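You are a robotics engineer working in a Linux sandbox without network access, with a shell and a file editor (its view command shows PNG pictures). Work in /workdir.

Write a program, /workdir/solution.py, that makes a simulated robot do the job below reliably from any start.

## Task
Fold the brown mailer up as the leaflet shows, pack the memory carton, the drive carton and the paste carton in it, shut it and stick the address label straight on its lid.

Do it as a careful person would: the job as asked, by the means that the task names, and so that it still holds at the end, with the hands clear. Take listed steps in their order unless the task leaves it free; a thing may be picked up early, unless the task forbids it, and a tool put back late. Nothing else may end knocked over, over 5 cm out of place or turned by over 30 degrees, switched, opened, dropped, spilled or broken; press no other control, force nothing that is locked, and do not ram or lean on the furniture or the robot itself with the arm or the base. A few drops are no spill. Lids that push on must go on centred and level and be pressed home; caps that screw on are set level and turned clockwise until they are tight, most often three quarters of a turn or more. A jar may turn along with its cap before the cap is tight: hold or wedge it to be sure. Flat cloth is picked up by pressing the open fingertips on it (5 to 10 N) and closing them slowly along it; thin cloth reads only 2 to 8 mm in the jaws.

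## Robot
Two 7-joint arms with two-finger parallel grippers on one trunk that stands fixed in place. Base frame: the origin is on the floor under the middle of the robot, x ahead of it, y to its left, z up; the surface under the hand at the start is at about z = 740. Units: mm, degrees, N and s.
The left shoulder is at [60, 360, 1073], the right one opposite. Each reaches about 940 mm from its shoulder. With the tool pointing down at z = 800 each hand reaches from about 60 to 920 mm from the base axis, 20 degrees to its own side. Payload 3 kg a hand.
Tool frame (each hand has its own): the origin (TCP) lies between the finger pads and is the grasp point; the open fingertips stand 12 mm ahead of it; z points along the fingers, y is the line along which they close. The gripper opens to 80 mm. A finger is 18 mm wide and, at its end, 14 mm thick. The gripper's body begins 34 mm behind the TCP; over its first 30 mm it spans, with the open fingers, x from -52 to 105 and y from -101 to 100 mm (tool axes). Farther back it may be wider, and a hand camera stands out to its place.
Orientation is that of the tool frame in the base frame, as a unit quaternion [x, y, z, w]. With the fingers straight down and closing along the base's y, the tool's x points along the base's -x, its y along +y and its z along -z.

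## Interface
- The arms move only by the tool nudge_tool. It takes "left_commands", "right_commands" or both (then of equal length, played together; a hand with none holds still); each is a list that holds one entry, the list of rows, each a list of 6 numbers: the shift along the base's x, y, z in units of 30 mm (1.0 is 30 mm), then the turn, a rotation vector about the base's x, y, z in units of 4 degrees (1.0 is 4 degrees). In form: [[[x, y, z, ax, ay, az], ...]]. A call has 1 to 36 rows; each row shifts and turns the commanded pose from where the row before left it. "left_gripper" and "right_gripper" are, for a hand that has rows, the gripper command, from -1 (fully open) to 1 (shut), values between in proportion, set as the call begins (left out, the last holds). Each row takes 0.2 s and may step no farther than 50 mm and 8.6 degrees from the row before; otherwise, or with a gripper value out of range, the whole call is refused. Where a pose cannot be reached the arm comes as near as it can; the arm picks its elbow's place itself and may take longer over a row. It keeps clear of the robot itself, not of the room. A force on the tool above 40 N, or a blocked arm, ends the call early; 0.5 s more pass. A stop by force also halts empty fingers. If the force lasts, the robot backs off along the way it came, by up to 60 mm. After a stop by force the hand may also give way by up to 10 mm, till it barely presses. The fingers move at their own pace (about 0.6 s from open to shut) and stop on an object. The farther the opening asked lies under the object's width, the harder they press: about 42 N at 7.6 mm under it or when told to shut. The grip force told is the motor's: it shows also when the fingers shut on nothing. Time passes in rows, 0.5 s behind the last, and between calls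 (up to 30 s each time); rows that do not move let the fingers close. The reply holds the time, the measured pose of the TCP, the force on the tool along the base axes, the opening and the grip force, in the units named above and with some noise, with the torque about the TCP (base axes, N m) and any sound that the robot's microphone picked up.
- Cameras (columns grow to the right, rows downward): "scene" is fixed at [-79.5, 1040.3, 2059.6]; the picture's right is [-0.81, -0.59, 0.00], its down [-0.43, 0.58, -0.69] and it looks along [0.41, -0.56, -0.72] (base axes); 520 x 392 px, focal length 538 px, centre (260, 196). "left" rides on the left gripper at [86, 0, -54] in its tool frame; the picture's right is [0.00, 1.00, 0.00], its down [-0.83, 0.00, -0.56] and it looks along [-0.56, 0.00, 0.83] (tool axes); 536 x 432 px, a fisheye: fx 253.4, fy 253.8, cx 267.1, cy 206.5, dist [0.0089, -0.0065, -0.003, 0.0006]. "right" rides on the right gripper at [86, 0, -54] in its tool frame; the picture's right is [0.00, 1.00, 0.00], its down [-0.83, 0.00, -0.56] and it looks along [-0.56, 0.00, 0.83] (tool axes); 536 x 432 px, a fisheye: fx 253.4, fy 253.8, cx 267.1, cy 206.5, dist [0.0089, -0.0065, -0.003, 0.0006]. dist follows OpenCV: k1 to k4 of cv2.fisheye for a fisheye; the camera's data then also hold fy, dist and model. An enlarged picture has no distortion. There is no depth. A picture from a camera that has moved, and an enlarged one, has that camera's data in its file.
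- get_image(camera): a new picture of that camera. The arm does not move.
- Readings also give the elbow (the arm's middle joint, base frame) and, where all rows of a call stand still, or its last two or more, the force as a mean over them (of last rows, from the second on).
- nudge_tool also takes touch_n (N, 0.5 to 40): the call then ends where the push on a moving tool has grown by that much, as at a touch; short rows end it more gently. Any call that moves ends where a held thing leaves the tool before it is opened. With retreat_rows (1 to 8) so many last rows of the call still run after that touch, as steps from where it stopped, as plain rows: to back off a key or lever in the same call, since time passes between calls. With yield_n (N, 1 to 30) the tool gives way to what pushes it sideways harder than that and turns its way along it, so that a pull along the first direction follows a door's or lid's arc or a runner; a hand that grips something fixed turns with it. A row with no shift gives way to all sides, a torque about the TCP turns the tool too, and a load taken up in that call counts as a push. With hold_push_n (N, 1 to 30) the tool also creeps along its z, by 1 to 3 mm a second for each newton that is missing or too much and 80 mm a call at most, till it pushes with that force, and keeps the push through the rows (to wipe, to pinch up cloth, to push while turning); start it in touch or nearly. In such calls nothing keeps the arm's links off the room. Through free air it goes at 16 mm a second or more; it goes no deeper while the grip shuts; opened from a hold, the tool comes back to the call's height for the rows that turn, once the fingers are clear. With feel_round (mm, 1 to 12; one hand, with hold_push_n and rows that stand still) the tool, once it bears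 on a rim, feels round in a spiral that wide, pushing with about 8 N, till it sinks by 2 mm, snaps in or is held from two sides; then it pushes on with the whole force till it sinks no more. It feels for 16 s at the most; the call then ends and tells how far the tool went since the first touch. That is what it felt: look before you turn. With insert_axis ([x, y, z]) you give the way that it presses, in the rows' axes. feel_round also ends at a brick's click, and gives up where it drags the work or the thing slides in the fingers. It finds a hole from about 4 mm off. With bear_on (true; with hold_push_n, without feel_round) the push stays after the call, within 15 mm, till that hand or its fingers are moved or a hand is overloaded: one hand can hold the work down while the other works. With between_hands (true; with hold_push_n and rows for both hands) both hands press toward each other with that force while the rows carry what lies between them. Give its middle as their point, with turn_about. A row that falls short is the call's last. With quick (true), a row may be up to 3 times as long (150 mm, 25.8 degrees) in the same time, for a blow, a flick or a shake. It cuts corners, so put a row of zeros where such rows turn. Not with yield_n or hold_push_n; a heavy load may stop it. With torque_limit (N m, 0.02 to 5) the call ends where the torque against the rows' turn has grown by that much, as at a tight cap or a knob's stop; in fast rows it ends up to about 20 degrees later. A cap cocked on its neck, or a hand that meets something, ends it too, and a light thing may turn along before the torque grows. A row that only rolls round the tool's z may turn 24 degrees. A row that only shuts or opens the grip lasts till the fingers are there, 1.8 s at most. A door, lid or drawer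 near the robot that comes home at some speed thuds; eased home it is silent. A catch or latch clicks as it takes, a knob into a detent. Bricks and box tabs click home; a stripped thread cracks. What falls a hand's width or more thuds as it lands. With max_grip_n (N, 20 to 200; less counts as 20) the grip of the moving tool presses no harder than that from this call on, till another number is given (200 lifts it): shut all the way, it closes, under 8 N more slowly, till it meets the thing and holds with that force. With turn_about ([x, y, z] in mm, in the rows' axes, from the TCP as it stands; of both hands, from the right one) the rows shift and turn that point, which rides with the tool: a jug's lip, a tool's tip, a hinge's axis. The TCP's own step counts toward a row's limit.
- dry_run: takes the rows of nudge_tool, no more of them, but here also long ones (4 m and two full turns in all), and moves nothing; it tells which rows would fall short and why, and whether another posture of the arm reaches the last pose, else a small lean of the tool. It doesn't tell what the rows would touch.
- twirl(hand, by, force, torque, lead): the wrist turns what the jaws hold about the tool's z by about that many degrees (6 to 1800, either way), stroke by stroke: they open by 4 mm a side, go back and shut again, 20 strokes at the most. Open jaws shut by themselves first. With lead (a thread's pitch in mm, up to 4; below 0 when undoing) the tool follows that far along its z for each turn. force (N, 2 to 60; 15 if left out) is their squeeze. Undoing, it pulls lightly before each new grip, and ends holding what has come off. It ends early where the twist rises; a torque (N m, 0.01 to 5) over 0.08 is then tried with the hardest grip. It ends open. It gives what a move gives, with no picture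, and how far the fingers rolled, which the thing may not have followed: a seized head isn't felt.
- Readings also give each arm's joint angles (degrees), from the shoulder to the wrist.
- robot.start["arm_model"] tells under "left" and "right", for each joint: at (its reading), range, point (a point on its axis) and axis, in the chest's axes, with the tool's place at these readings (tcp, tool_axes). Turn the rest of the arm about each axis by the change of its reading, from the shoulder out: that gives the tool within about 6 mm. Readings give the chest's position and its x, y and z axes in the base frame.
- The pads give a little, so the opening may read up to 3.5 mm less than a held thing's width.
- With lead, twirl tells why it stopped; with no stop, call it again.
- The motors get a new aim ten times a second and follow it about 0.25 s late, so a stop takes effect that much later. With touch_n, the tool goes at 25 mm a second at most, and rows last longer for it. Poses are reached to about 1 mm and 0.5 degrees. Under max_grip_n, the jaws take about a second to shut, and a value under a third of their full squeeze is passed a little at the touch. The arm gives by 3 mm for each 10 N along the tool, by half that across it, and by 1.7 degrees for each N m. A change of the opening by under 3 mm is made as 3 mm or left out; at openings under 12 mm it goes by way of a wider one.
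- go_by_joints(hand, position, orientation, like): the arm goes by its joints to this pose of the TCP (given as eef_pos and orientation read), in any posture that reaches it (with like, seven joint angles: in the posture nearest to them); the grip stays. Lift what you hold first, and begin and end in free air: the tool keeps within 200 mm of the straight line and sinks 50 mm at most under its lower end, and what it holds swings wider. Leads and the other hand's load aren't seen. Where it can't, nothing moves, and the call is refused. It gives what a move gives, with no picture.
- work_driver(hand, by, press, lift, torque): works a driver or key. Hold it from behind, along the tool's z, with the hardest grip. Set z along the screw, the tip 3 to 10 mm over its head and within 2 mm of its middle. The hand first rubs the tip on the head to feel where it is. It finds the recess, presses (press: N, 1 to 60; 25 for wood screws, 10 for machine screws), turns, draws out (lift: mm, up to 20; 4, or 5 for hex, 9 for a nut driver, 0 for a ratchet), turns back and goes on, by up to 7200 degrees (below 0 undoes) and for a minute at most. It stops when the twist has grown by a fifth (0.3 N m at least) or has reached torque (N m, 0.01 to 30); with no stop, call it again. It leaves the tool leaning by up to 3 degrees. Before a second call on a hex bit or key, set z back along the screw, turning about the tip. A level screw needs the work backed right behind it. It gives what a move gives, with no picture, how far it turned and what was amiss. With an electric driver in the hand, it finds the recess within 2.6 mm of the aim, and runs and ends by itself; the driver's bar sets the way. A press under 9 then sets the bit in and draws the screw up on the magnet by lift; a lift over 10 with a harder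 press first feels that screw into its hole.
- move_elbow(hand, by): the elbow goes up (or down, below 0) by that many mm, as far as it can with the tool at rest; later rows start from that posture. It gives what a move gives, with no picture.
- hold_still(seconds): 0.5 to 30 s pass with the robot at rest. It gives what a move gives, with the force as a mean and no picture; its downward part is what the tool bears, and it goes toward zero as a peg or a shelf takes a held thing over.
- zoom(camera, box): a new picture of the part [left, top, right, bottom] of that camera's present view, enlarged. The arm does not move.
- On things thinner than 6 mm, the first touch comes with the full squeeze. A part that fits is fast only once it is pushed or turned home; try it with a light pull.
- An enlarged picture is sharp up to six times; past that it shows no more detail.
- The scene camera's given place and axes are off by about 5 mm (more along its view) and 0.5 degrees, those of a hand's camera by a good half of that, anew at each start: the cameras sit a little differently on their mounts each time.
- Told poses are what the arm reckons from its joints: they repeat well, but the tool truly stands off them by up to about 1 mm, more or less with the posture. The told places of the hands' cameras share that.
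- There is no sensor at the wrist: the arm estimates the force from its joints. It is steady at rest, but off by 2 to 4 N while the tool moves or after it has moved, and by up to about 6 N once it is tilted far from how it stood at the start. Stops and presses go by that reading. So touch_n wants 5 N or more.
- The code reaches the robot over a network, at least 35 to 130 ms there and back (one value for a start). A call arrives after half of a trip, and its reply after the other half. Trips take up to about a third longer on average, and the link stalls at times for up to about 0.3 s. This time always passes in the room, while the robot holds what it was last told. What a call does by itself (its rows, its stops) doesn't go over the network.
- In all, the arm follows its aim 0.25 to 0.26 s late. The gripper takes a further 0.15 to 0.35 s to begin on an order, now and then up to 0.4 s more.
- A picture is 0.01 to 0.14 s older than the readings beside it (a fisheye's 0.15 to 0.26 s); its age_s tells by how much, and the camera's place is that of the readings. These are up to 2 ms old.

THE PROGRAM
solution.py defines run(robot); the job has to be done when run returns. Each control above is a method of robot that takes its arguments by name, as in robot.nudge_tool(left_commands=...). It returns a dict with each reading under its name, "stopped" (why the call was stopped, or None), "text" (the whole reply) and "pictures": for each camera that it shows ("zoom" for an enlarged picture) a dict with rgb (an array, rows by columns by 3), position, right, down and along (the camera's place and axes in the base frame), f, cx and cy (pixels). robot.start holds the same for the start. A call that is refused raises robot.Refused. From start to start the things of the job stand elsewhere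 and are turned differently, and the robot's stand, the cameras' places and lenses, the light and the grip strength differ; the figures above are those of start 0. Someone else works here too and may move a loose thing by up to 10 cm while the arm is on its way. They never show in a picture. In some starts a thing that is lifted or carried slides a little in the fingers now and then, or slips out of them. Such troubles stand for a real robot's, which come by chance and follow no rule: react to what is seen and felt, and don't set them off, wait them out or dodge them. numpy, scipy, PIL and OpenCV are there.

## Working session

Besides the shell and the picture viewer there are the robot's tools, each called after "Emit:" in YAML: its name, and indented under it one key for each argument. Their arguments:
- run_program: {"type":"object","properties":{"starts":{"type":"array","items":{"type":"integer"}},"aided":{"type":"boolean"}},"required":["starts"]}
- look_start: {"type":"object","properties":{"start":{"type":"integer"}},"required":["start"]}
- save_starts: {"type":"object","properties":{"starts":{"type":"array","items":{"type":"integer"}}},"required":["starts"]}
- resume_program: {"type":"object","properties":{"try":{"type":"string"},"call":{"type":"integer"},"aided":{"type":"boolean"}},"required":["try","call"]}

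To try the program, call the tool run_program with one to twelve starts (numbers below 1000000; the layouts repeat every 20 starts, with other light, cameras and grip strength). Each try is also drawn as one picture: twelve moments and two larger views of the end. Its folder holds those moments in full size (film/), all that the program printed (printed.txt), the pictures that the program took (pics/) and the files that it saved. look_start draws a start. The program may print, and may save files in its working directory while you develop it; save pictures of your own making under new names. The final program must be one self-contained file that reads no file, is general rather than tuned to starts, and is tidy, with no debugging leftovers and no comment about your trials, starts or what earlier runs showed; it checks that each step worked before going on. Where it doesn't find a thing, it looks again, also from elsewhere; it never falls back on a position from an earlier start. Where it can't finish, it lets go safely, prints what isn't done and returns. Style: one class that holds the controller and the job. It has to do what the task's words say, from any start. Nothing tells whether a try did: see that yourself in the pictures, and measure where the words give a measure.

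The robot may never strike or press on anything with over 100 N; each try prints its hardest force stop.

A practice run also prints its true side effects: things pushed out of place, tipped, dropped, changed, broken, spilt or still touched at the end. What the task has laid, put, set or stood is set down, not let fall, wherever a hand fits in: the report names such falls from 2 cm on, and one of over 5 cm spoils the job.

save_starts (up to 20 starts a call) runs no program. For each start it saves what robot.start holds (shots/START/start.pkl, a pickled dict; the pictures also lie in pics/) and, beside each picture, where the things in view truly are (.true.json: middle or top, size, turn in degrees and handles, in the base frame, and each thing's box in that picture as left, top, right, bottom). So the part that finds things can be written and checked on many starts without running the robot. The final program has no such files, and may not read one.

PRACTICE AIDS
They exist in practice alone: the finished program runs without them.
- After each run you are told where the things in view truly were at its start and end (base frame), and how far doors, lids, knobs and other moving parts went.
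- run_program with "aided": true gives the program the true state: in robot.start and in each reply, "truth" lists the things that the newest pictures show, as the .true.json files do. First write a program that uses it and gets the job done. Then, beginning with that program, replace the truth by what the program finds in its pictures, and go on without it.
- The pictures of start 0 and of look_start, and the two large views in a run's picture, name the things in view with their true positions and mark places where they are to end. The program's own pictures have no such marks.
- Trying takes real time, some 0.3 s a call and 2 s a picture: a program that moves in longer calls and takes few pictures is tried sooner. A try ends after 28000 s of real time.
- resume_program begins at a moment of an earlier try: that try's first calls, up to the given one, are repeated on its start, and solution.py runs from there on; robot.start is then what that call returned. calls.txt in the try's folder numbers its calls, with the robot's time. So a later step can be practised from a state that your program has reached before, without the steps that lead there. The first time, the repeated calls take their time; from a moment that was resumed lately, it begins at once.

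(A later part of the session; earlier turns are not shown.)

Emit:
run_program:
  starts: [140,141,143,145,148,149,151,152,153,158]
  aided: true

```text
start 140: the program ran to its end; ended at 941 s after 564 calls; force stops 2, the hardest at 40 N; side effects: none; picture: runs/076_start140/film.png
truly, at the start (base frame, mm): brown mailer middle [460.0, 103.0, 741.0], turned -86.0 degrees; memory carton middle [522.0, -199.0, 748.0], turned -25.0 degrees; brown mailer inside top [464.0, 103.0, 743.0], turned -86.0 degrees; drive carton middle [653.0, -192.0, 748.0], turned -8.0 degrees; paste carton middle [651.0, -65.0, 748.0], turned -176.0 degrees; address label middle [608.0, 363.0, 815.0], turned -102.0 degrees; label feeder middle [647.0, 354.0, 777.0], turned -102.0 degrees; brown mailer left lid wing middle [631.0, 227.0, 741.0], turned to 0.0 degrees (shut 90.0, open 0.0); brown mailer left back ear middle [540.0, 228.0, 741.0], turned to 0.0 degrees (shut 90.0, open 0.0); brown mailer lid middle [639.0, 115.0, 741.0], turned to -0.0 degrees (shut 90.0, open 0.0); brown mailer left outer wall middle [451.0, 235.0, 741.0], turned to -0.0 degrees (shut 90.0, open 0.0); brown mailer back wall middle [550.0, 109.0, 741.0], turned to -0.0 degrees (shut 90.0, open 0.0); brown mailer left wall top middle [448.0, 272.0, 741.0], turned to 0.0 degrees (shut 90.0, open 0.0); brown mailer left inner wall middle [446.0, 309.0, 741.0], turned to 0.0 degrees (shut 90.0, open 0.0); brown mailer tuck flap middle [724.0, 120.0, 741.0], turned to -0.0 degrees (shut 90.0, open 0.0); leaflet middle [885.0, 185.0, 873.0], turned -79.0 degrees
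truly, at the end (base frame, mm): drive carton middle [521.0, -45.0, 751.0], turned 7.0 degrees; paste carton middle [514.0, 3.0, 751.0], turned -174.0 degrees; address label middle [608.0, 363.0, 815.0], turned -102.0 degrees; label feeder middle [647.0, 354.0, 777.0], turned -102.0 degrees; brown mailer right lid wing middle [525.0, -86.0, 829.0], turned to 88.8 degrees (shut 90.0, open 0.0); brown mailer left lid wing middle [502.0, 87.0, 829.0], turned to 90.4 degrees (shut 90.0, open 0.0); brown mailer left wall top middle [502.0, 96.0, 810.0], turned to 78.5 degrees (shut 90.0, open 0.0); brown mailer right wall top middle [528.0, -93.0, 810.0], turned to 87.3 degrees (shut 90.0, open 0.0); blue memory module middle [622.0, 555.0, 753.0], turned -90.0 degrees; brown mailer left outer wall middle [502.0, 99.0, 776.0], turned to 89.7 degrees (shut 90.0, open 0.0); brown mailer right outer wall middle [528.0, -96.0, 776.0], turned to 89.6 degrees (shut 90.0, open 0.0); brown mailer left inner wall middle [503.0, 92.0, 777.0], turned to 100.7 degrees (shut 90.0, open 0.0); brown mailer right inner wall middle [527.0, -89.0, 776.0], turned to 92.1 degrees (shut 90.0, open 0.0); purple usb board middle [736.0, 544.0, 755.0], turned -90.0 degrees; brown mailer tuck flap middle [462.0, -6.0, 878.0], turned to 57.2 degrees (shut 90.0, open 0.0); brown mailer lid middle [530.0, 3.0, 848.0], turned to 45.0 degrees (shut 90.0, open 0.0)
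truly, parts that move: brown mailer left lid wing turns from 90 (shut) to 0 (open) degrees: 0 at the start, -1.6 to 161.8 on the way, 90.4 at the end; brown mailer left back ear turns from 90 (shut) to 0 (open) degrees: 0 at the start, -0.1 to 151.2 on the way, 89.5 at the end; brown mailer lid turns from 90 (shut) to 0 (open) degrees: -0 at the start, -2.6 to 85.4 on the way, 45 at the end; brown mailer left outer wall turns from 90 (shut) to 0 (open) degrees: -0 at the start, -1.6 to 90.4 on the way, 89.7 at the end; brown mailer back wall turns from 90 (shut) to 0 (open) degrees: -0 at the start, -0 to 91.1 on the way, 91.1 at the end; brown mailer left wall top turns from 90 (shut) to 0 (open) degrees: 0 at the start, -0.5 to 91 on the way, 78.5 at the end; brown mailer left inner wall turns from 90 (shut) to 0 (open) degrees: 0 at the start, 0 to 137.4 on the way, 100.7 at the end; brown mailer tuck flap turns from 90 (shut) to 0 (open) degrees: -0 at the start, -0 to 103.5 on the way, 57.2 at the end
564 calls, 13 notes

start 141: the program ran to its end; ended at 888 s after 553 calls; force stops 1, the hardest at 40 N; side effects: none; picture: runs/076_start141/film.png
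truly, at the start (base frame, mm): brown mailer middle [388.0, 141.0, 741.0], turned -93.0 degrees; memory carton middle [341.0, -175.0, 748.0], turned 82.0 degrees; brown mailer inside top [392.0, 141.0, 743.0], turned -93.0 degrees; drive carton middle [653.0, -170.0, 748.0], turned 151.0 degrees; paste carton middle [535.0, -92.0, 748.0], turned 70.0 degrees; address label middle [647.0, 338.0, 815.0], turned -105.0 degrees; brown mailer left back ear middle [483.0, 256.0, 741.0], turned to 0.0 degrees (shut 90.0, open 0.0); brown mailer left wall top middle [397.0, 310.0, 741.0], turned to 0.0 degrees (shut 90.0, open 0.0); brown mailer left inner wall middle [399.0, 347.0, 741.0], turned to 0.0 degrees (shut 90.0, open 0.0); brown mailer left outer wall middle [395.0, 273.0, 741.0], turned to -0.0 degrees (shut 90.0, open 0.0); brown mailer left lid wing middle [573.0, 243.0, 741.0], turned to 0.0 degrees (shut 90.0, open 0.0); label feeder middle [686.0, 328.0, 777.0], turned -105.0 degrees; brown mailer back wall middle [478.0, 136.0, 741.0], turned to -0.0 degrees (shut 90.0, open 0.0); brown mailer left front ear middle [305.0, 266.0, 741.0], turned to -0.0 degrees (shut 90.0, open 0.0); brown mailer lid middle [567.0, 131.0, 741.0], turned to -0.0 degrees (shut 90.0, open 0.0); brown mailer right inner wall middle [376.0, -65.0, 741.0], turned to 0.0 degrees (shut 90.0, open 0.0)
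truly, at the end (base frame, mm): memory carton middle [514.0, 36.0, 751.0], turned 5.0 degrees; address label middle [647.0, 338.0, 815.0], turned -105.0 degrees; label feeder middle [686.0, 328.0, 777.0], turned -105.0 degrees; brown mailer right lid wing middle [527.0, -97.0, 826.0], turned to 88.3 degrees (shut 90.0, open 0.0); brown mailer right wall top middle [530.0, -104.0, 810.0], turned to 85.1 degrees (shut 90.0, open 0.0); blue memory module middle [572.0, 555.0, 753.0], turned -90.0 degrees; brown mailer left lid wing middle [513.0, 77.0, 826.0], turned to 89.8 degrees (shut 90.0, open 0.0); brown mailer left wall top middle [515.0, 85.0, 810.0], turned to 86.5 degrees (shut 90.0, open 0.0); red wireless card middle [629.0, 562.0, 753.0], turned -90.0 degrees; brown mailer right outer wall middle [531.0, -108.0, 776.0], turned to 89.6 degrees (shut 90.0, open 0.0); purple usb board middle [686.0, 544.0, 755.0], turned -90.0 degrees; brown mailer left outer wall middle [515.0, 89.0, 776.0], turned to 89.6 degrees (shut 90.0, open 0.0); brown mailer tuck flap middle [464.0, -14.0, 885.0], turned to 31.8 degrees (shut 90.0, open 0.0); brown mailer left inner wall middle [515.0, 82.0, 776.0], turned to 92.8 degrees (shut 90.0, open 0.0); card rest middle [632.0, 602.0, 745.0], turned -90.0 degrees; brown mailer lid middle [536.0, -8.0, 845.0], turned to 48.4 degrees (shut 90.0, open 0.0)
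truly, parts that move: brown mailer left back ear turns from 90 (shut) to 0 (open) degrees: 0 at the start, -0.1 to 148.3 on the way, 89.5 at the end; brown mailer left wall top turns from 90 (shut) to 0 (open) degrees: 0 at the start, -0.6 to 89.9 on the way, 86.5 at the end; brown mailer left inner wall turns from 90 (shut) to 0 (open) degrees: 0 at the start, 0 to 134.9 on the way, 92.8 at the end; brown mailer left outer wall turns from 90 (shut) to 0 (open) degrees: -0 at the start, -2 to 90.4 on the way, 89.6 at the end; brown mailer left lid wing turns from 90 (shut) to 0 (open) degrees: 0 at the start, -0.7 to 161.1 on the way, 89.8 at the end; brown mailer back wall turns from 90 (shut) to 0 (open) degrees: -0 at the start, -0 to 91.1 on the way, 91.1 at the end; brown mailer left front ear turns from 90 (shut) to 0 (open) degrees: -0 at the start, -16.8 to 152.4 on the way, 89.5 at the end; brown mailer lid turns from 90 (shut) to 0 (open) degrees: -0 at the start, -2.4 to 86.8 on the way, 48.4 at the end
553 calls, 13 notes

start 143: the program ran to its end; ended at 715 s after 445 calls; force stops 2, the hardest at 40 N; side effects: none; picture: runs/076_start143/film.png
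truly, at the start (base frame, mm): brown mailer middle [383.0, 79.0, 741.0], turned -120.0 degrees; memory carton middle [406.0, -164.0, 748.0], turned 23.0 degrees; brown mailer inside top [386.0, 77.0, 743.0], turned -120.0 degrees; drive carton middle [552.0, -176.0, 748.0], turned 10.0 degrees; paste carton middle [673.0, -207.0, 748.0], turned 113.0 degrees; address label middle [485.0, 378.0, 815.0], turned -118.0 degrees; label feeder middle [521.0, 359.0, 777.0], turned -118.0 degrees; brown mailer left inner wall middle [485.0, 259.0, 741.0], turned to 0.0 degrees (shut 90.0, open 0.0); brown mailer left wall top middle [467.0, 227.0, 741.0], turned to 0.0 degrees (shut 90.0, open 0.0); brown mailer left back ear middle [520.0, 139.0, 741.0], turned to 0.0 degrees (shut 90.0, open 0.0); brown mailer tuck flap middle [613.0, -52.0, 741.0], turned to -0.0 degrees (shut 90.0, open 0.0); brown mailer left outer wall middle [448.0, 194.0, 741.0], turned to -0.0 degrees (shut 90.0, open 0.0); brown mailer right lid wing middle [483.0, -107.0, 741.0], turned to 0.0 degrees (shut 90.0, open 0.0); blue memory module middle [572.0, 505.0, 753.0], turned -90.0 degrees; brown mailer left lid wing middle [594.0, 88.0, 741.0], turned to 0.0 degrees (shut 90.0, open 0.0); purple usb board middle [686.0, 494.0, 755.0], turned -90.0 degrees
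truly, at the end (base frame, mm): brown mailer middle [421.0, 0.0, 741.0], turned -85.0 degrees; memory carton middle [340.0, -280.0, 748.0], turned 0.0 degrees; brown mailer inside top [425.0, 0.0, 743.0], turned -85.0 degrees; drive carton middle [579.0, -230.0, 748.0], turned 0.0 degrees; paste carton middle [673.0, -207.0, 748.0], turned 113.0 degrees; address label middle [485.0, 378.0, 815.0], turned -118.0 degrees; label feeder middle [521.0, 359.0, 777.0], turned -118.0 degrees; brown mailer left lid wing middle [467.0, 116.0, 864.0], turned to -0.1 degrees (shut 90.0, open 0.0); brown mailer right lid wing middle [490.0, -107.0, 864.0], turned to -6.0 degrees (shut 90.0, open 0.0); blue memory module middle [572.0, 505.0, 753.0], turned -90.0 degrees; red wireless card middle [629.0, 512.0, 753.0], turned -90.0 degrees; purple usb board middle [686.0, 494.0, 755.0], turned -90.0 degrees; brown mailer tuck flap middle [476.0, 5.0, 950.0], turned to 0.1 degrees (shut 90.0, open 0.0); brown mailer right wall top middle [430.0, -95.0, 810.0], turned to 86.9 degrees (shut 90.0, open 0.0); card rest middle [632.0, 552.0, 745.0], turned -90.0 degrees; brown mailer left wall top middle [413.0, 95.0, 810.0], turned to 83.6 degrees (shut 90.0, open 0.0)
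truly, parts that move: brown mailer left inner wall turns from 90 (shut) to 0 (open) degrees: 0 at the start, 0 to 137.4 on the way, 95.8 at the end; brown mailer left wall top turns from 90 (shut) to 0 (open) degrees: 0 at the start, -0.6 to 91.1 on the way, 83.6 at the end; brown mailer left back ear turns from 90 (shut) to 0 (open) degrees: 0 at the start, 0 to 150.3 on the way, 89.5 at the end; brown mailer tuck flap turns from 90 (shut) to 0 (open) degrees: -0 at the start, -0 to 0.1 on the way, 0.1 at the end; brown mailer left outer wall turns from 90 (shut) to 0 (open) degrees: -0 at the start, -2.4 to 90.4 on the way, 89.6 at the end; brown mailer right lid wing turns from 90 (shut) to 0 (open) degrees: 0 at the start, -31.9 to 103.1 on the way, -6 at the end; brown mailer left lid wing turns from 90 (shut) to 0 (open) degrees: 0 at the start, -1.2 to 0.7 on the way, -0.1 at the end; brown mailer left front ear turns from 90 (shut) to 0 (open) degrees: -0 at the start, -31.6 to 155 on the way, 89.5 at the end
445 calls, 21 notes

start 145: the program ran to its end; ended at 705 s after 436 calls; force stops 1, the hardest at 40 N; side effects: none; picture: runs/076_start145/film.png
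truly, at the start (base frame, mm): brown mailer middle [457.0, 1.0, 741.0], turned -67.0 degrees; memory carton middle [296.0, -202.0, 748.0], turned -76.0 degrees; brown mailer inside top [461.0, 2.0, 743.0], turned -67.0 degrees; drive carton middle [434.0, -275.0, 748.0], turned 169.0 degrees; paste carton middle [679.0, -125.0, 748.0], turned -44.0 degrees; address label middle [501.0, 359.0, 815.0], turned -75.0 degrees; brown mailer left lid wing middle [578.0, 174.0, 741.0], turned to 0.0 degrees (shut 90.0, open 0.0); brown mailer tuck flap middle [701.0, 104.0, 741.0], turned to -0.0 degrees (shut 90.0, open 0.0); label feeder middle [541.0, 369.0, 777.0], turned -75.0 degrees; brown mailer right inner wall middle [538.0, -189.0, 741.0], turned to 0.0 degrees (shut 90.0, open 0.0); brown mailer lid middle [622.0, 71.0, 741.0], turned to -0.0 degrees (shut 90.0, open 0.0); leaflet middle [859.0, 74.0, 873.0], turned -96.0 degrees; brown mailer right wall top middle [524.0, -156.0, 741.0], turned to 0.0 degrees (shut 90.0, open 0.0); brown mailer left back ear middle [492.0, 146.0, 741.0], turned to 0.0 degrees (shut 90.0, open 0.0); brown mailer right outer wall middle [509.0, -121.0, 741.0], turned to -0.0 degrees (shut 90.0, open 0.0); brown mailer back wall middle [540.0, 36.0, 741.0], turned to -0.0 degrees (shut 90.0, open 0.0)
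truly, at the end (base frame, mm): brown mailer middle [409.0, -10.0, 741.0], turned -89.0 degrees; memory carton middle [299.0, -229.0, 748.0], turned -90.0 degrees; brown mailer inside top [413.0, -10.0, 743.0], turned -89.0 degrees; drive carton middle [520.0, -281.0, 748.0], turned 180.0 degrees; paste carton middle [658.0, -239.0, 748.0], turned -30.0 degrees; address label middle [501.0, 359.0, 815.0], turned -75.0 degrees; label feeder middle [541.0, 369.0, 777.0], turned -75.0 degrees; brown mailer right lid wing middle [470.0, -121.0, 864.0], turned to -6.0 degrees (shut 90.0, open 0.0); brown mailer left lid wing middle [463.0, 103.0, 864.0], turned to -0.0 degrees (shut 90.0, open 0.0); blue memory module middle [572.0, 505.0, 753.0], turned -90.0 degrees; red wireless card middle [629.0, 512.0, 753.0], turned -90.0 degrees; purple usb board middle [686.0, 494.0, 755.0], turned -90.0 degrees; brown mailer tuck flap middle [464.0, -9.0, 950.0], turned to 0.1 degrees (shut 90.0, open 0.0); brown mailer right wall top middle [411.0, -106.0, 810.0], turned to 90.1 degrees (shut 90.0, open 0.0); card rest middle [632.0, 552.0, 745.0], turned -90.0 degrees; yellow clock cell middle [686.0, 552.0, 753.0], turned -90.0 degrees
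truly, parts that move: brown mailer left lid wing turns from 90 (shut) to 0 (open) degrees: 0 at the start, -0.8 to 1 on the way, -0 at the end; brown mailer tuck flap turns from 90 (shut) to 0 (open) degrees: -0 at the start, -0 to 0.1 on the way, 0.1 at the end; brown mailer right inner wall turns from 90 (shut) to 0 (open) degrees: 0 at the start, 0 to 108.9 on the way, 89.3 at the end; brown mailer lid turns from 90 (shut) to 0 (open) degrees: -0 at the start, -0 to 8.8 on the way, 1.1 at the end; brown mailer right wall top turns from 90 (shut) to 0 (open) degrees: 0 at the start, 0 to 99.7 on the way, 90.1 at the end; brown mailer left back ear turns from 90 (shut) to 0 (open) degrees: 0 at the start, -0.1 to 150.7 on the way, 89.5 at the end; brown mailer right outer wall turns from 90 (shut) to 0 (open) degrees: -0 at the start, -0 to 90.4 on the way, 89.6 at the end; brown mailer back wall turns from 90 (shut) to 0 (open) degrees: -0 at the start, -0 to 89.7 on the way, 89.7 at the end
436 calls, 11 notes

start 148: the program ran to its end; ended at 993 s after 598 calls; force stops 1, the hardest at 40 N; side effects: none; picture: runs/076_start148/film.png
truly, at the start (base frame, mm): brown mailer middle [343.0, -110.0, 741.0], turned -91.0 degrees; memory carton middle [429.0, -339.0, 748.0], turned -124.0 degrees; brown mailer inside top [347.0, -110.0, 743.0], turned -91.0 degrees; drive carton middle [545.0, -325.0, 748.0], turned -30.0 degrees; paste carton middle [668.0, -336.0, 748.0], turned -167.0 degrees; address label middle [511.0, 262.0, 815.0], turned -87.0 degrees; brown mailer left back ear middle [434.0, 9.0, 741.0], turned to 0.0 degrees (shut 90.0, open 0.0); brown mailer left lid wing middle [524.0, 0.0, 741.0], turned to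 0.0 degrees (shut 90.0, open 0.0); brown mailer left wall top middle [345.0, 60.0, 741.0], turned to 0.0 degrees (shut 90.0, open 0.0); brown mailer left inner wall middle [346.0, 97.0, 741.0], turned to 0.0 degrees (shut 90.0, open 0.0); brown mailer left outer wall middle [345.0, 23.0, 741.0], turned to -0.0 degrees (shut 90.0, open 0.0); label feeder middle [552.0, 264.0, 777.0], turned -87.0 degrees; brown mailer right lid wing middle [520.0, -224.0, 741.0], turned to 0.0 degrees (shut 90.0, open 0.0); brown mailer back wall middle [433.0, -111.0, 741.0], turned to -0.0 degrees (shut 90.0, open 0.0); brown mailer lid middle [522.0, -112.0, 741.0], turned to -0.0 degrees (shut 90.0, open 0.0); brown mailer right back ear middle [430.0, -231.0, 741.0], turned to 0.0 degrees (shut 90.0, open 0.0)
truly, at the end (base frame, mm): memory carton middle [482.0, -33.0, 751.0], turned -172.0 degrees; paste carton middle [489.0, -79.0, 751.0], turned -173.0 degrees; address label middle [511.0, 262.0, 815.0], turned -87.0 degrees; label feeder middle [552.0, 264.0, 777.0], turned -87.0 degrees; brown mailer right lid wing middle [506.0, -171.0, 829.0], turned to 88.2 degrees (shut 90.0, open 0.0); blue memory module middle [572.0, 405.0, 753.0], turned -90.0 degrees; brown mailer right wall top middle [509.0, -178.0, 810.0], turned to 86.0 degrees (shut 90.0, open 0.0); red wireless card middle [629.0, 412.0, 753.0], turned -90.0 degrees; blue memory module middle [572.0, 499.0, 753.0], turned -90.0 degrees; brown mailer right outer wall middle [509.0, -181.0, 776.0], turned to 89.6 degrees (shut 90.0, open 0.0); purple usb board middle [686.0, 394.0, 755.0], turned -90.0 degrees; card rest middle [632.0, 452.0, 745.0], turned -90.0 degrees; brown mailer tuck flap middle [443.0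, -90.0, 880.0], turned to 52.3 degrees (shut 90.0, open 0.0); yellow clock cell middle [686.0, 452.0, 753.0], turned -90.0 degrees; brown mailer lid middle [512.0, -82.0, 847.0], turned to 45.7 degrees (shut 90.0, open 0.0); red retaining clip middle [755.0, 455.0, 743.0], turned -90.0 degrees
truly, parts that move: brown mailer left back ear turns from 90 (shut) to 0 (open) degrees: 0 at the start, -0.1 to 148.8 on the way, 89.5 at the end; brown mailer left lid wing turns from 90 (shut) to 0 (open) degrees: 0 at the start, -1.9 to 159 on the way, 89 at the end; brown mailer left wall top turns from 90 (shut) to 0 (open) degrees: 0 at the start, -0.6 to 91.3 on the way, 86.5 at the end; brown mailer left inner wall turns from 90 (shut) to 0 (open) degrees: 0 at the start, 0 to 136.3 on the way, 92.9 at the end; brown mailer left outer wall turns from 90 (shut) to 0 (open) degrees: -0 at the start, -1.6 to 90.6 on the way, 89.6 at the end; brown mailer right lid wing turns from 90 (shut) to 0 (open) degrees: 0 at the start, -29.5 to 157.5 on the way, 88.2 at the end; brown mailer back wall turns from 90 (shut) to 0 (open) degrees: -0 at the start, -0 to 91.1 on the way, 91.1 at the end; brown mailer lid turns from 90 (shut) to 0 (open) degrees: -0 at the start, -2 to 85.6 on the way, 45.7 at the end
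598 calls, 19 notes

start 149: the program ran to its end; ended at 944 s after 587 calls; force stops 0; side effects: none; picture: runs/076_start149/film.png
truly, at the start (base frame, mm): brown mailer middle [430.0, 127.0, 741.0], turned -62.0 degrees; memory carton middle [373.0, -178.0, 748.0], turned -18.0 degrees; brown mailer inside top [434.0, 129.0, 743.0], turned -62.0 degrees; drive carton middle [498.0, -169.0, 748.0], turned 161.0 degrees; paste carton middle [661.0, -81.0, 748.0], turned -126.0 degrees; address label middle [578.0, 374.0, 815.0], turned -55.0 degrees; brown mailer left back ear middle [452.0, 275.0, 741.0], turned to 0.0 degrees (shut 90.0, open 0.0); brown mailer back wall middle [510.0, 170.0, 741.0], turned to -0.0 degrees (shut 90.0, open 0.0); brown mailer left lid wing middle [535.0, 311.0, 741.0], turned to 0.0 degrees (shut 90.0, open 0.0); brown mailer lid middle [588.0, 212.0, 741.0], turned to -0.0 degrees (shut 90.0, open 0.0); brown mailer left outer wall middle [367.0, 244.0, 741.0], turned to -0.0 degrees (shut 90.0, open 0.0); label feeder middle [611.0, 398.0, 777.0], turned -55.0 degrees; brown mailer left wall top middle [349.0, 277.0, 741.0], turned to 0.0 degrees (shut 90.0, open 0.0); brown mailer tuck flap middle [663.0, 253.0, 741.0], turned to -0.0 degrees (shut 90.0, open 0.0); brown mailer left inner wall middle [332.0, 309.0, 741.0], turned to 0.0 degrees (shut 90.0, open 0.0); brown mailer right back ear middle [565.0, 64.0, 741.0], turned to 0.0 degrees (shut 90.0, open 0.0)
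truly, at the end (base frame, mm): brown mailer middle [444.0, -10.0, 741.0], turned -73.0 degrees; address label middle [578.0, 374.0, 815.0], turned -55.0 degrees; label feeder middle [611.0, 398.0, 777.0], turned -55.0 degrees; brown mailer right lid wing middle [466.0, -94.0, 824.0], turned to 90.3 degrees (shut 90.0, open 0.0); blue memory module middle [572.0, 555.0, 753.0], turned -90.0 degrees; brown mailer right wall top middle [472.0, -101.0, 810.0], turned to 81.6 degrees (shut 90.0, open 0.0); red wireless card middle [629.0, 562.0, 753.0], turned -90.0 degrees; purple usb board middle [686.0, 544.0, 755.0], turned -90.0 degrees; brown mailer right outer wall middle [473.0, -104.0, 776.0], turned to 89.7 degrees (shut 90.0, open 0.0); brown mailer left lid wing middle [415.0, 73.0, 824.0], turned to 88.5 degrees (shut 90.0, open 0.0); brown mailer left wall top middle [416.0, 81.0, 810.0], turned to 89.5 degrees (shut 90.0, open 0.0); brown mailer tuck flap middle [386.0, -28.0, 884.0], turned to 27.1 degrees (shut 90.0, open 0.0); card rest middle [632.0, 602.0, 745.0], turned -90.0 degrees; brown mailer left outer wall middle [415.0, 84.0, 776.0], turned to 89.6 degrees (shut 90.0, open 0.0); brown mailer left inner wall middle [417.0, 77.0, 776.0], turned to 89.9 degrees (shut 90.0, open 0.0); blue memory module middle [572.0, 649.0, 753.0], turned -90.0 degrees
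truly, parts that move: brown mailer left back ear turns from 90 (shut) to 0 (open) degrees: 0 at the start, -0.1 to 149.4 on the way, 89.5 at the end; brown mailer back wall turns from 90 (shut) to 0 (open) degrees: -0 at the start, -0 to 91.1 on the way, 91.1 at the end; brown mailer left lid wing turns from 90 (shut) to 0 (open) degrees: 0 at the start, -0.9 to 158.3 on the way, 88.5 at the end; brown mailer lid turns from 90 (shut) to 0 (open) degrees: -0 at the start, -2.1 to 87.1 on the way, 50.1 at the end; brown mailer left outer wall turns from 90 (shut) to 0 (open) degrees: -0 at the start, -1.6 to 90.4 on the way, 89.6 at the end; brown mailer left wall top turns from 90 (shut) to 0 (open) degrees: 0 at the start, -0.5 to 90.7 on the way, 89.5 at the end; brown mailer tuck flap turns from 90 (shut) to 0 (open) degrees: -0 at the start, -0.1 to 58.4 on the way, 27.1 at the end; brown mailer left inner wall turns from 90 (shut) to 0 (open) degrees: 0 at the start, 0 to 137.1 on the way, 89.9 at the end
587 calls, 10 notes

start 151: the program ran to its end; ended at 912 s after 567 calls; force stops 2, the hardest at 40 N; side effects: none; picture: runs/076_start151/film.png
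truly, at the start (base frame, mm): brown mailer middle [428.0, 93.0, 741.0], turned -80.0 degrees; memory carton middle [384.0, -212.0, 748.0], turned 17.0 degrees; brown mailer inside top [431.0, 93.0, 743.0], turned -80.0 degrees; drive carton middle [577.0, -258.0, 748.0], turned 14.0 degrees; paste carton middle [723.0, -181.0, 748.0], turned 47.0 degrees; address label middle [685.0, 341.0, 815.0], turned -119.0 degrees; brown mailer left lid wing middle [584.0, 235.0, 741.0], turned to 0.0 degrees (shut 90.0, open 0.0); label feeder middle [720.0, 321.0, 777.0], turned -119.0 degrees; brown mailer left back ear middle [493.0, 227.0, 741.0], turned to 0.0 degrees (shut 90.0, open 0.0); brown mailer right inner wall middle [465.0, -111.0, 741.0], turned to 0.0 degrees (shut 90.0, open 0.0); brown mailer lid middle [604.0, 125.0, 741.0], turned to -0.0 degrees (shut 90.0, open 0.0); brown mailer back wall middle [517.0, 109.0, 741.0], turned to -0.0 degrees (shut 90.0, open 0.0); brown mailer tuck flap middle [688.0, 140.0, 741.0], turned to -0.0 degrees (shut 90.0, open 0.0); brown mailer right wall top middle [458.0, -75.0, 741.0], turned to 0.0 degrees (shut 90.0, open 0.0); brown mailer left outer wall middle [404.0, 223.0, 741.0], turned to -0.0 degrees (shut 90.0, open 0.0); brown mailer left wall top middle [397.0, 260.0, 741.0], turned to 0.0 degrees (shut 90.0, open 0.0)
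truly, at the end (base frame, mm): brown mailer middle [451.0, -10.0, 741.0], turned -72.0 degrees; address label middle [685.0, 341.0, 815.0], turned -119.0 degrees; label feeder middle [720.0, 321.0, 777.0], turned -119.0 degrees; blue memory module middle [622.0, 505.0, 753.0], turned -90.0 degrees; brown mailer right lid wing middle [475.0, -94.0, 824.0], turned to 88.7 degrees (shut 90.0, open 0.0); brown mailer right wall top middle [480.0, -100.0, 810.0], turned to 82.6 degrees (shut 90.0, open 0.0); red wireless card middle [679.0, 512.0, 753.0], turned -90.0 degrees; purple usb board middle [736.0, 494.0, 755.0], turned -90.0 degrees; brown mailer right outer wall middle [481.0, -103.0, 776.0], turned to 89.6 degrees (shut 90.0, open 0.0); brown mailer left lid wing middle [420.0, 72.0, 824.0], turned to 88.4 degrees (shut 90.0, open 0.0); brown mailer left wall top middle [421.0, 81.0, 810.0], turned to 80.4 degrees (shut 90.0, open 0.0); card rest middle [682.0, 552.0, 745.0], turned -90.0 degrees; blue memory module middle [622.0, 599.0, 753.0], turned -90.0 degrees; brown mailer tuck flap middle [393.0, -29.0, 883.0], turned to 30.6 degrees (shut 90.0, open 0.0); yellow clock cell middle [736.0, 552.0, 753.0], turned -90.0 degrees; brown mailer left outer wall middle [420.0, 84.0, 776.0], turned to 89.7 degrees (shut 90.0, open 0.0)
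truly, parts that move: brown mailer left lid wing turns from 90 (shut) to 0 (open) degrees: 0 at the start, -1.6 to 158.4 on the way, 88.4 at the end; brown mailer left back ear turns from 90 (shut) to 0 (open) degrees: 0 at the start, -0.1 to 148.8 on the way, 89.5 at the end; brown mailer right inner wall turns from 90 (shut) to 0 (open) degrees: 0 at the start, 0 to 137.8 on the way, 96.8 at the end; brown mailer lid turns from 90 (shut) to 0 (open) degrees: -0 at the start, -2.1 to 86.9 on the way, 49.8 at the end; brown mailer back wall turns from 90 (shut) to 0 (open) degrees: -0 at the start, -0 to 91.1 on the way, 91.1 at the end; brown mailer tuck flap turns from 90 (shut) to 0 (open) degrees: -0 at the start, -0 to 64 on the way, 30.6 at the end; brown mailer right wall top turns from 90 (shut) to 0 (open) degrees: 0 at the start, 0 to 91 on the way, 82.6 at the end; brown mailer left outer wall turns from 90 (shut) to 0 (open) degrees: -0 at the start, -1 to 90.4 on the way, 89.7 at the end
567 calls, 15 notes

start 152: the program ran to its end; ended at 753 s after 479 calls; force stops 2, the hardest at 40 N; side effects: none; picture: runs/076_start152/film.png
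truly, at the start (base frame, mm): brown mailer middle [427.0, 105.0, 741.0], turned -89.0 degrees; memory carton middle [746.0, -101.0, 748.0], turned 152.0 degrees; brown mailer inside top [431.0, 105.0, 743.0], turned -89.0 degrees; drive carton middle [558.0, -110.0, 748.0], turned 0.0 degrees; paste carton middle [341.0, -124.0, 748.0], turned -93.0 degrees; address label middle [651.0, 345.0, 815.0], turned -95.0 degrees; label feeder middle [692.0, 341.0, 777.0], turned -95.0 degrees; brown mailer right inner wall middle [432.0, -101.0, 741.0], turned to 0.0 degrees (shut 90.0, open 0.0); brown mailer right back ear middle [519.0, -13.0, 741.0], turned to 0.0 degrees (shut 90.0, open 0.0); brown mailer right wall top middle [431.0, -65.0, 741.0], turned to 0.0 degrees (shut 90.0, open 0.0); brown mailer right lid wing middle [609.0, -2.0, 741.0], turned to 0.0 degrees (shut 90.0, open 0.0); brown mailer right outer wall middle [430.0, -27.0, 741.0], turned to -0.0 degrees (shut 90.0, open 0.0); brown mailer left lid wing middle [603.0, 222.0, 741.0], turned to 0.0 degrees (shut 90.0, open 0.0); brown mailer left back ear middle [512.0, 227.0, 741.0], turned to 0.0 degrees (shut 90.0, open 0.0); blue memory module middle [622.0, 555.0, 753.0], turned -90.0 degrees; brown mailer left inner wall middle [421.0, 312.0, 741.0], turned to 0.0 degrees (shut 90.0, open 0.0)
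truly, at the end (base frame, mm): brown mailer middle [473.0, 72.0, 741.0], turned -89.0 degrees; memory carton middle [471.0, 115.0, 751.0], turned 0.0 degrees; brown mailer inside top [477.0, 72.0, 743.0], turned -89.0 degrees; drive carton middle [474.0, 20.0, 751.0], turned 1.0 degrees; paste carton middle [341.0, -124.0, 748.0], turned -93.0 degrees; address label middle [651.0, 345.0, 815.0], turned -95.0 degrees; brown mailer left lid wing middle [527.0, 185.0, 864.0], turned to 0.2 degrees (shut 90.0, open 0.0); brown mailer tuck flap middle [527.0, 72.0, 950.0], turned to 0.1 degrees (shut 90.0, open 0.0); label feeder middle [692.0, 341.0, 777.0], turned -95.0 degrees; brown mailer left wall top middle [472.0, 167.0, 810.0], turned to 87.2 degrees (shut 90.0, open 0.0); brown mailer left outer wall middle [472.0, 170.0, 776.0], turned to 89.6 degrees (shut 90.0, open 0.0); brown mailer lid middle [529.0, 72.0, 864.0], turned to 1.1 degrees (shut 90.0, open 0.0); brown mailer left inner wall middle [472.0, 163.0, 776.0], turned to 92.2 degrees (shut 90.0, open 0.0); blue memory module middle [622.0, 555.0, 753.0], turned -90.0 degrees; brown mailer right lid wing middle [533.0, -40.0, 864.0], turned to -5.9 degrees (shut 90.0, open 0.0); red wireless card middle [679.0, 562.0, 753.0], turned -90.0 degrees
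truly, parts that move: brown mailer right inner wall turns from 90 (shut) to 0 (open) degrees: 0 at the start, 0 to 106.3 on the way, 97.5 at the end; brown mailer right back ear turns from 90 (shut) to 0 (open) degrees: 0 at the start, 0 to 149.4 on the way, 89.5 at the end; brown mailer right wall top turns from 90 (shut) to 0 (open) degrees: 0 at the start, 0 to 99.5 on the way, 81.8 at the end; brown mailer right lid wing turns from 90 (shut) to 0 (open) degrees: 0 at the start, -32.7 to 103.4 on the way, -5.9 at the end; brown mailer right outer wall turns from 90 (shut) to 0 (open) degrees: -0 at the start, -0 to 90.4 on the way, 89.6 at the end; brown mailer left lid wing turns from 90 (shut) to 0 (open) degrees: 0 at the start, -0.7 to 0.7 on the way, 0.2 at the end; brown mailer left back ear turns from 90 (shut) to 0 (open) degrees: 0 at the start, -0.1 to 147.9 on the way, 89.5 at the end; brown mailer left inner wall turns from 90 (shut) to 0 (open) degrees: 0 at the start, 0 to 135.5 on the way, 92.2 at the end
479 calls, 7 notes

start 153: the program ran to its end; ended at 885 s after 554 calls; force stops 2, the hardest at 40 N; side effects: none; picture: runs/076_start153/film.png
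truly, at the start (base frame, mm): brown mailer middle [568.0, -68.0, 741.0], turned 40.0 degrees; memory carton middle [489.0, -288.0, 748.0], turned 101.0 degrees; brown mailer inside top [565.0, -65.0, 743.0], turned 40.0 degrees; drive carton middle [744.0, -249.0, 748.0], turned 70.0 degrees; paste carton middle [612.0, -288.0, 748.0], turned 154.0 degrees; address label middle [672.0, 257.0, 815.0], turned -122.0 degrees; label feeder middle [707.0, 236.0, 777.0], turned -122.0 degrees; brown mailer right lid wing middle [539.0, 141.0, 741.0], turned to 0.0 degrees (shut 90.0, open 0.0); brown mailer right back ear middle [603.0, 77.0, 741.0], turned to 0.0 degrees (shut 90.0, open 0.0); brown mailer right wall top middle [698.0, 41.0, 741.0], turned to 0.0 degrees (shut 90.0, open 0.0); brown mailer right outer wall middle [670.0, 17.0, 741.0], turned to -0.0 degrees (shut 90.0, open 0.0); brown mailer right inner wall middle [726.0, 65.0, 741.0], turned to 0.0 degrees (shut 90.0, open 0.0); brown mailer lid middle [453.0, 69.0, 741.0], turned to -0.0 degrees (shut 90.0, open 0.0); brown mailer back wall middle [510.0, 1.0, 741.0], turned to -0.0 degrees (shut 90.0, open 0.0); brown mailer tuck flap middle [398.0, 135.0, 741.0], turned to -0.0 degrees (shut 90.0, open 0.0); brown mailer right front ear middle [717.0, -59.0, 741.0], turned to -0.0 degrees (shut 90.0, open 0.0)
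truly, at the end (base frame, mm): memory carton middle [513.0, 48.0, 751.0], turned 4.0 degrees; drive carton middle [524.0, -50.0, 751.0], turned 9.0 degrees; paste carton middle [518.0, -2.0, 751.0], turned 6.0 degrees; address label middle [672.0, 257.0, 815.0], turned -122.0 degrees; blue memory module middle [622.0, 455.0, 753.0], turned -90.0 degrees; red wireless card middle [679.0, 462.0, 753.0], turned -90.0 degrees; label feeder middle [707.0, 236.0, 777.0], turned -122.0 degrees; brown mailer right lid wing middle [532.0, -90.0, 829.0], turned to 88.2 degrees (shut 90.0, open 0.0); brown mailer left lid wing middle [512.0, 84.0, 829.0], turned to 88.4 degrees (shut 90.0, open 0.0); brown mailer right wall top middle [534.0, -97.0, 810.0], turned to 85.5 degrees (shut 90.0, open 0.0); brown mailer left wall top middle [513.0, 92.0, 810.0], turned to 86.0 degrees (shut 90.0, open 0.0); blue memory module middle [622.0, 549.0, 753.0], turned -90.0 degrees; purple usb board middle [736.0, 444.0, 755.0], turned -90.0 degrees; card rest middle [682.0, 502.0, 745.0], turned -90.0 degrees; brown mailer right outer wall middle [535.0, -100.0, 776.0], turned to 89.6 degrees (shut 90.0, open 0.0); brown mailer left outer wall middle [512.0, 95.0, 776.0], turned to 89.6 degrees (shut 90.0, open 0.0)
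truly, parts that move: brown mailer right lid wing turns from 90 (shut) to 0 (open) degrees: 0 at the start, -32.1 to 157.9 on the way, 88.2 at the end; brown mailer right back ear turns from 90 (shut) to 0 (open) degrees: 0 at the start, -0.1 to 149.5 on the way, 89.5 at the end; brown mailer right wall top turns from 90 (shut) to 0 (open) degrees: 0 at the start, 0 to 91 on the way, 85.5 at the end; brown mailer right outer wall turns from 90 (shut) to 0 (open) degrees: -0 at the start, -0 to 90.5 on the way, 89.6 at the end; brown mailer right inner wall turns from 90 (shut) to 0 (open) degrees: 0 at the start, 0 to 137.7 on the way, 93.8 at the end; brown mailer lid turns from 90 (shut) to 0 (open) degrees: -0 at the start, -2.1 to 85.7 on the way, 45.5 at the end; brown mailer back wall turns from 90 (shut) to 0 (open) degrees: -0 at the start, -0 to 91.1 on the way, 91.1 at the end; brown mailer tuck flap turns from 90 (shut) to 0 (open) degrees: -0 at the start, -0 to 94.1 on the way, 51.8 at the end
554 calls, 15 notes

start 158: the program ran to its end; ended at 1030 s after 620 calls; force stops 0; side effects: none; picture: runs/076_start158/film.png
truly, at the start (base frame, mm): brown mailer middle [388.0, 242.0, 741.0], turned -88.0 degrees; memory carton middle [350.0, -108.0, 748.0], turned 171.0 degrees; brown mailer inside top [392.0, 242.0, 743.0], turned -88.0 degrees; drive carton middle [519.0, -49.0, 748.0], turned -63.0 degrees; paste carton middle [612.0, -5.0, 748.0], turned -55.0 degrees; address label middle [629.0, 455.0, 815.0], turned -110.0 degrees; brown mailer left back ear middle [473.0, 365.0, 741.0], turned to 0.0 degrees (shut 90.0, open 0.0); brown mailer left wall top middle [382.0, 411.0, 741.0], turned to 0.0 degrees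 (shut 90.0, open 0.0); brown mailer left outer wall middle [383.0, 374.0, 741.0], turned to -0.0 degrees (shut 90.0, open 0.0); brown mailer left inner wall middle [381.0, 448.0, 741.0], turned to 0.0 degrees (shut 90.0, open 0.0); brown mailer left lid wing middle [563.0, 360.0, 741.0], turned to 0.0 degrees (shut 90.0, open 0.0); label feeder middle [668.0, 441.0, 777.0], turned -110.0 degrees; brown mailer back wall middle [478.0, 245.0, 741.0], turned to -0.0 degrees (shut 90.0, open 0.0); brown mailer right inner wall middle [395.0, 35.0, 741.0], turned to 0.0 degrees (shut 90.0, open 0.0); brown mailer left front ear middle [295.0, 359.0, 741.0], turned to -0.0 degrees (shut 90.0, open 0.0); brown mailer lid middle [567.0, 248.0, 741.0], turned to -0.0 degrees (shut 90.0, open 0.0)
truly, at the end (base frame, mm): brown mailer middle [497.0, -15.0, 741.0], turned -90.0 degrees; memory carton middle [490.0, 34.0, 751.0], turned -180.0 degrees; drive carton middle [494.0, -57.0, 751.0], turned 180.0 degrees; paste carton middle [491.0, -16.0, 751.0], turned 180.0 degrees; address label middle [629.0, 455.0, 815.0], turned -110.0 degrees; label feeder middle [668.0, 441.0, 777.0], turned -110.0 degrees; brown mailer right lid wing middle [494.0, -102.0, 826.0], turned to 88.9 degrees (shut 90.0, open 0.0); brown mailer right wall top middle [497.0, -110.0, 810.0], turned to 85.5 degrees (shut 90.0, open 0.0); brown mailer left lid wing middle [493.0, 73.0, 826.0], turned to 88.4 degrees (shut 90.0, open 0.0); brown mailer left wall top middle [496.0, 80.0, 810.0], turned to 87.0 degrees (shut 90.0, open 0.0); brown mailer right outer wall middle [497.0, -113.0, 776.0], turned to 89.6 degrees (shut 90.0, open 0.0); blue memory module middle [572.0, 605.0, 753.0], turned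 -90.0 degrees; brown mailer left outer wall middle [496.0, 84.0, 776.0], turned to 89.6 degrees (shut 90.0, open 0.0); brown mailer tuck flap middle [438.0, -15.0, 886.0], turned to 29.9 degrees (shut 90.0, open 0.0); brown mailer left inner wall middle [496.0, 76.0, 776.0], turned to 92.4 degrees (shut 90.0, open 0.0); red wireless card middle [629.0, 612.0, 753.0], turned -90.0 degrees
truly, parts that move: brown mailer left back ear turns from 90 (shut) to 0 (open) degrees: 0 at the start, -0.1 to 150.3 on the way, 89.5 at the end; brown mailer left wall top turns from 90 (shut) to 0 (open) degrees: 0 at the start, -0.5 to 91.9 on the way, 87 at the end; brown mailer left outer wall turns from 90 (shut) to 0 (open) degrees: -0 at the start, -3 to 90.4 on the way, 89.6 at the end; brown mailer left inner wall turns from 90 (shut) to 0 (open) degrees: 0 at the start, 0 to 109.7 on the way, 92.4 at the end; brown mailer left lid wing turns from 90 (shut) to 0 (open) degrees: 0 at the start, -1.8 to 158 on the way, 88.4 at the end; brown mailer back wall turns from 90 (shut) to 0 (open) degrees: -0 at the start, -0 to 91.1 on the way, 91.1 at the end; brown mailer right inner wall turns from 90 (shut) to 0 (open) degrees: 0 at the start, 0 to 131.3 on the way, 93.9 at the end; brown mailer left front ear turns from 90 (shut) to 0 (open) degrees: -0 at the start, -19.1 to 154.5 on the way, 89.5 at the end
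620 calls, 17 notes
```

```bash
cd /workdir; for d in runs/076*; do echo "== ${d: -3} $(grep -o 'PLAN.*' $d/log.txt | head -1 | grep -oP '> \[.*?\]')"; grep -E '\*\*' $d/log.txt | grep -v JUMP | sed -E 's/\] t[0-9]* \*\*/]/; s/the force on the tool passed its limit at/F/; s/ hand out of reach.*//; s/ +/ /g' | cut -c1-75 | head -6 | tr '\n' ';'; echo; done
```

```text
== 140 > [450.  30.   0.]
[77] STOP push row 6 (left hand): F 40 ;[271] t443 SEAT l w9.3 z40.0 F28 90.3/80.1/100.2 tip 91.6,3.4 BW86 **;[283] PLACE [7.9 6. 0.4];[327] STOP seat_wall row 3 (right hand): F 40;[339] t571 SEAT r w12.5 z38.5 F23 90.4/90.0/90.2 tip 91.4,2.2 BW87 **;[347] PLACE [ 7.6 0.1 -4.3];
== 141 > [440.  60.  -0.]
[254] STOP seat_wall row 3 (left hand): F 40 ;[267] t424 SEAT l w10.1 z38.6 F28 89.8/88.4/92.0 tip 91.7,2.5 BW84 **;[329] t536 SEAT r w10.1 z38.9 F28 90.1/87.5/92.8 tip 91.6,2.5 BW88 **;[336] PLACE [ 6. 3.5 -4.8];[501] FAIL shut the lid the tuck flap is not in the box;[523] FAIL shut the lid the tuck flap is not in the jaws;
== 143 > [420.  -0.   5.]
[31] SHORT park/set_down right;[31] FAIL move the memory carton aside the right arm falls short;[35] SHORT recover/let_go right;[38] SHORT let_go/rest right;[300] STOP seat_wall row 3 (left hand): F 40 ;[307] STOP seat_wall row 4 (left hand): F 40 ;
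== 145 > [410. -10.   0.]
[20] SHORT round_lid/hop right;[20] FAIL move the memory carton aside the right arm falls short;[49] SHORT make_room/rest right;[97] STOP push row 5 (left hand): F 40 ;[305] t473 SEAT l w12.9 z38.7 F19 90.4/88.4/92.0 tip 91.7,2.4 BW86 **;[374] t593 SEAT r w12.2 z38.7 F16 90.2/90.8/89.3 tip 91.3,2.1 BW89 **;
== 148 > [400. -90.   5.]
[305] t509 SEAT l w10.5 z38.8 F28 89.8/89.3/91.1 tip 91.7,2.4 BW86 **;[331] STOP loosen row 4 (right hand): F 40;[331] FAIL fold the right wall stopped in row 4 (right hand): F 40 N (the r;[375] t634 SEAT r w12.2 z38.5 F26 90.4/88.7/91.6 tip 91.5,2.4 BW90 **;[382] PLACE [ 7.2 3. -4.7];[433] PLACE [-0.5 6.5 -0.3];
== 149 > [430.  40.  -0.]
[295] t476 SEAT l w12.2 z38.2 F19 90.4/90.5/88.9 tip 90.5,2.1 BW87 **;[363] t601 SEAT r w9.4 z42.8 F28 90.3/80.9/99.4 tip 91.6,3.3 BW88 **;[370] PLACE [ 7.3 -1.3 -4.9];[535] FAIL shut the lid the tuck flap is not in the box;[557] FAIL shut the lid the tuck flap is not in the jaws;[579] FAIL shut the lid the tuck flap is not in the jaws;
== 151 > [490.  40.   0.]
[238] STOP seat_wall row 3 (left hand): F 40 ;[245] STOP seat_wall row 2 (left hand): F 40 ;[260] PLACE [ 6.8 -1.1 2.8];[260] FAIL fold the left wall the left wall has not latched;[267] PLACE [ 9.5 -0.6 0.8];[279] t445 SEAT l w29.7 z39.8 F22 90.3/80.3/99.0 tip 90.5,3.4 BW82 **;
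== 152 > [480.  70.   0.]
[53] STOP push row 5 (left hand): F 40 ;[261] t411 SEAT l w12.4 z38.3 F26 89.9/89.0/91.4 tip 91.7,2.4 BW85 **;[329] t532 SEAT r w9.2 z40.7 F-3 90.0/81.7/98.7 tip 91.7,3.2 BW88 **;[329] STOP push row 4 (right hand): F 40;[393] STOP pack row 3 (right hand): the held thing left the tool; the comma;[393] FAIL pack the drive carton stopped in row 3 (right hand): the held th;
== 153 > [470. -30.   0.]
[260] STOP seat_wall row 2 (left hand): F 40 ;[266] t429 SEAT l w10.7 z38.8 F28 90.0/88.0/92.4 tip 91.7,2.5 BW85 **;[278] PLACE [8. 6.9 1.5];[322] STOP seat_wall row 3 (right hand): F 40;[328] t541 SEAT r w11.2 z38.7 F28 90.1/88.4/92.0 tip 91.7,2.4 BW89 **;[335] PLACE [ 5.7 3.8 -3. ];
== 158 > [400.  90.  -5.]
[31] STOP set_down row 3 (right hand): the arm was blocked (arm near the ro;[31] FAIL move the memory carton aside stopped in row 3 (right hand): the a;[160] STOP take_front row 2 (left hand): the arm was blocked (arm near the ;[160] FAIL fold the right front ear stopped in row 2 (left hand): the arm w;[337] t554 SEAT l w30.2 z38.8 F25 90.3/88.2/92.2 tip 91.7,2.4 BW84 **;[349] PLACE [11.8 3.8 2. ];
```

```bash
cd /workdir && for d in runs/076*; do for h in l r; do echo "${d: -3}$h $(grep "SEAT $h" $d/log.txt | head -7 | awk '{split($8,a,"/"); printf "%s %s %.0f/%.0f%s | ", $5,$7,a[2],a[3],$12}') $(grep "SEAT $h" $d/log.txt | head -1 | awk '{print $11}') n$(grep -c "SEAT $h" $d/log.txt)"; done; done | cut -c1-175
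```

```text
140l w12.8 F1 47/126 | w11.3 F30 58/119 | w29.9 F1 49/115 | w29.9 F19 91/73 | w26.1 F-2 69/99 | w9.0 F-2 69/111 | w9.3 F28 80/100** |  BW86 n8
140r w14.5 F4 39/130 | w9.0 F30 58/122 | w12.2 F5 61/114 | w13.0 F26 70/105 | w30.2 F1 55/108 | w30.2 F20 91/71 | w26.1 F1 68/98 |  BW87 n17
141l w11.2 F1 51/124 | w10.5 F28 70/109 | w30.4 F1 57/108 | w30.4 F23 90/74 | w26.2 F-0 68/99 | w8.8 F-1 69/111 | w8.8 F30 69/111 |  BW84 n22
141r w9.8 F5 50/126 | w8.8 F30 59/120 | w14.7 F16 73/100 | w14.7 F27 72/100 | w30.1 F2 58/105 | w30.1 F22 91/71 | w26.2 F-1 69/95 |  BW88 n10
143l w12.7 F2 45/127 | w10.6 F30 58/119 | w29.7 F4 51/114 | w29.5 F22 87/79 | w25.8 F-1 68/100 | w9.0 F-1 67/113 | w9.0 F26 67/113 |  BW86 n22
143r w10.1 F3 50/126 | w8.7 F27 59/120 | w12.7 F19 69/108 | w12.7 F26 70/107 | w30.0 F1 57/106 | w30.0 F20 88/77 | w26.0 F0 68/97 |  BW89 n10
145l w11.1 F4 51/124 | w10.4 F29 58/120 | w30.3 F3 51/114 | w30.0 F17 89/74 | w26.3 F0 68/98 | w8.9 F0 68/112 | w8.9 F30 68/112 |  BW85 n10
145r w14.8 F9 76/93 | w14.8 F28 75/95 | w15.2 F27 75/95 | w15.2 F27 75/95 | w30.3 F1 75/85 | w30.3 F18 92/70 | w26.3 F-0 86/79 |  BW89 n17
148l w10.9 F0 47/127 | w10.9 F28 56/121 | w29.9 F1 48/116 | w29.9 F20 91/73 | w26.2 F-3 71/97 | w8.8 F-2 68/112 | w8.8 F29 68/112 |  BW86 n22
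148r w10.2 F5 50/126 | w8.8 F28 59/121 | w12.2 F17 70/106 | w12.2 F26 89/92** | w26.2 F0 88/92 |  BW90 n5
149l w16.6 F1 36/131 | w12.2 F29 52/122 | w30.2 F2 45/119 | w29.9 F18 88/75 | w25.9 F-1 66/100 | w9.0 F-1 66/114 | w9.0 F30 68/112 |  BW87 n17
149r w19.4 F4 94/69 | w19.1 F30 92/71 | w19.1 F32 92/72 | w19.1 F27 91/72 | w30.2 F0 82/74 | w30.2 F18 96/65 | w26.6 F-0 93/68 |  BW87 n15
151l w14.5 F6 77/94 | w14.3 F28 74/97 | w30.1 F0 71/90 | w29.9 F14 89/75 | w26.2 F-1 82/83 | w8.8 F1 69/111 | w9.0 F30 70/110 |  BW85 n29
151r w9.5 F3 52/126 | w8.8 F28 59/121 | w13.9 F21 69/109 | w13.9 F29 69/109 | w30.1 F1 56/107 | w29.9 F20 91/71 | w26.2 F1 72/94 |  BW88 n10
152l w12.4 F2 48/125 | w11.6 F28 55/121 | w30.0 F2 46/118 | w29.6 F19 89/74 | w26.0 F-0 68/100 | w9.2 F-0 67/113 | w9.2 F28 79/101 |  BW85 n10
152r w19.6 F1 92/72 | w19.6 F26 84/82 | w19.6 F26 83/83 | w19.6 F26 83/83 | w30.4 F-4 77/84 | w30.0 F26 98/62 | w26.4 F-4 89/75 |  BW87 n15
153l w11.9 F2 48/125 | w11.0 F28 59/118 | w30.2 F3 48/116 | w30.1 F20 90/74 | w26.3 F-1 68/99 | w9.1 F-1 68/112 | w9.1 F30 71/109 |  BW85 n22
153r w11.6 F3 48/126 | w8.8 F28 60/120 | w13.2 F5 62/113 | w16.2 F27 73/99 | w30.6 F2 58/103 | w30.5 F23 91/72 | w26.6 F-1 67/96 |  BW88 n10
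158l w9.8 F7 69/109 | w9.8 F30 69/110 | w30.2 F-0 74/105 | w30.2 F25 88/92** | w26.2 F-0 87/92 |  BW84 n5
158r w8.8 F1 54/125 | w8.6 F29 59/121 | w12.2 F15 82/98** | w12.5 F28 88/92 | w26.6 F1 87/92 |  BW87 n5
```

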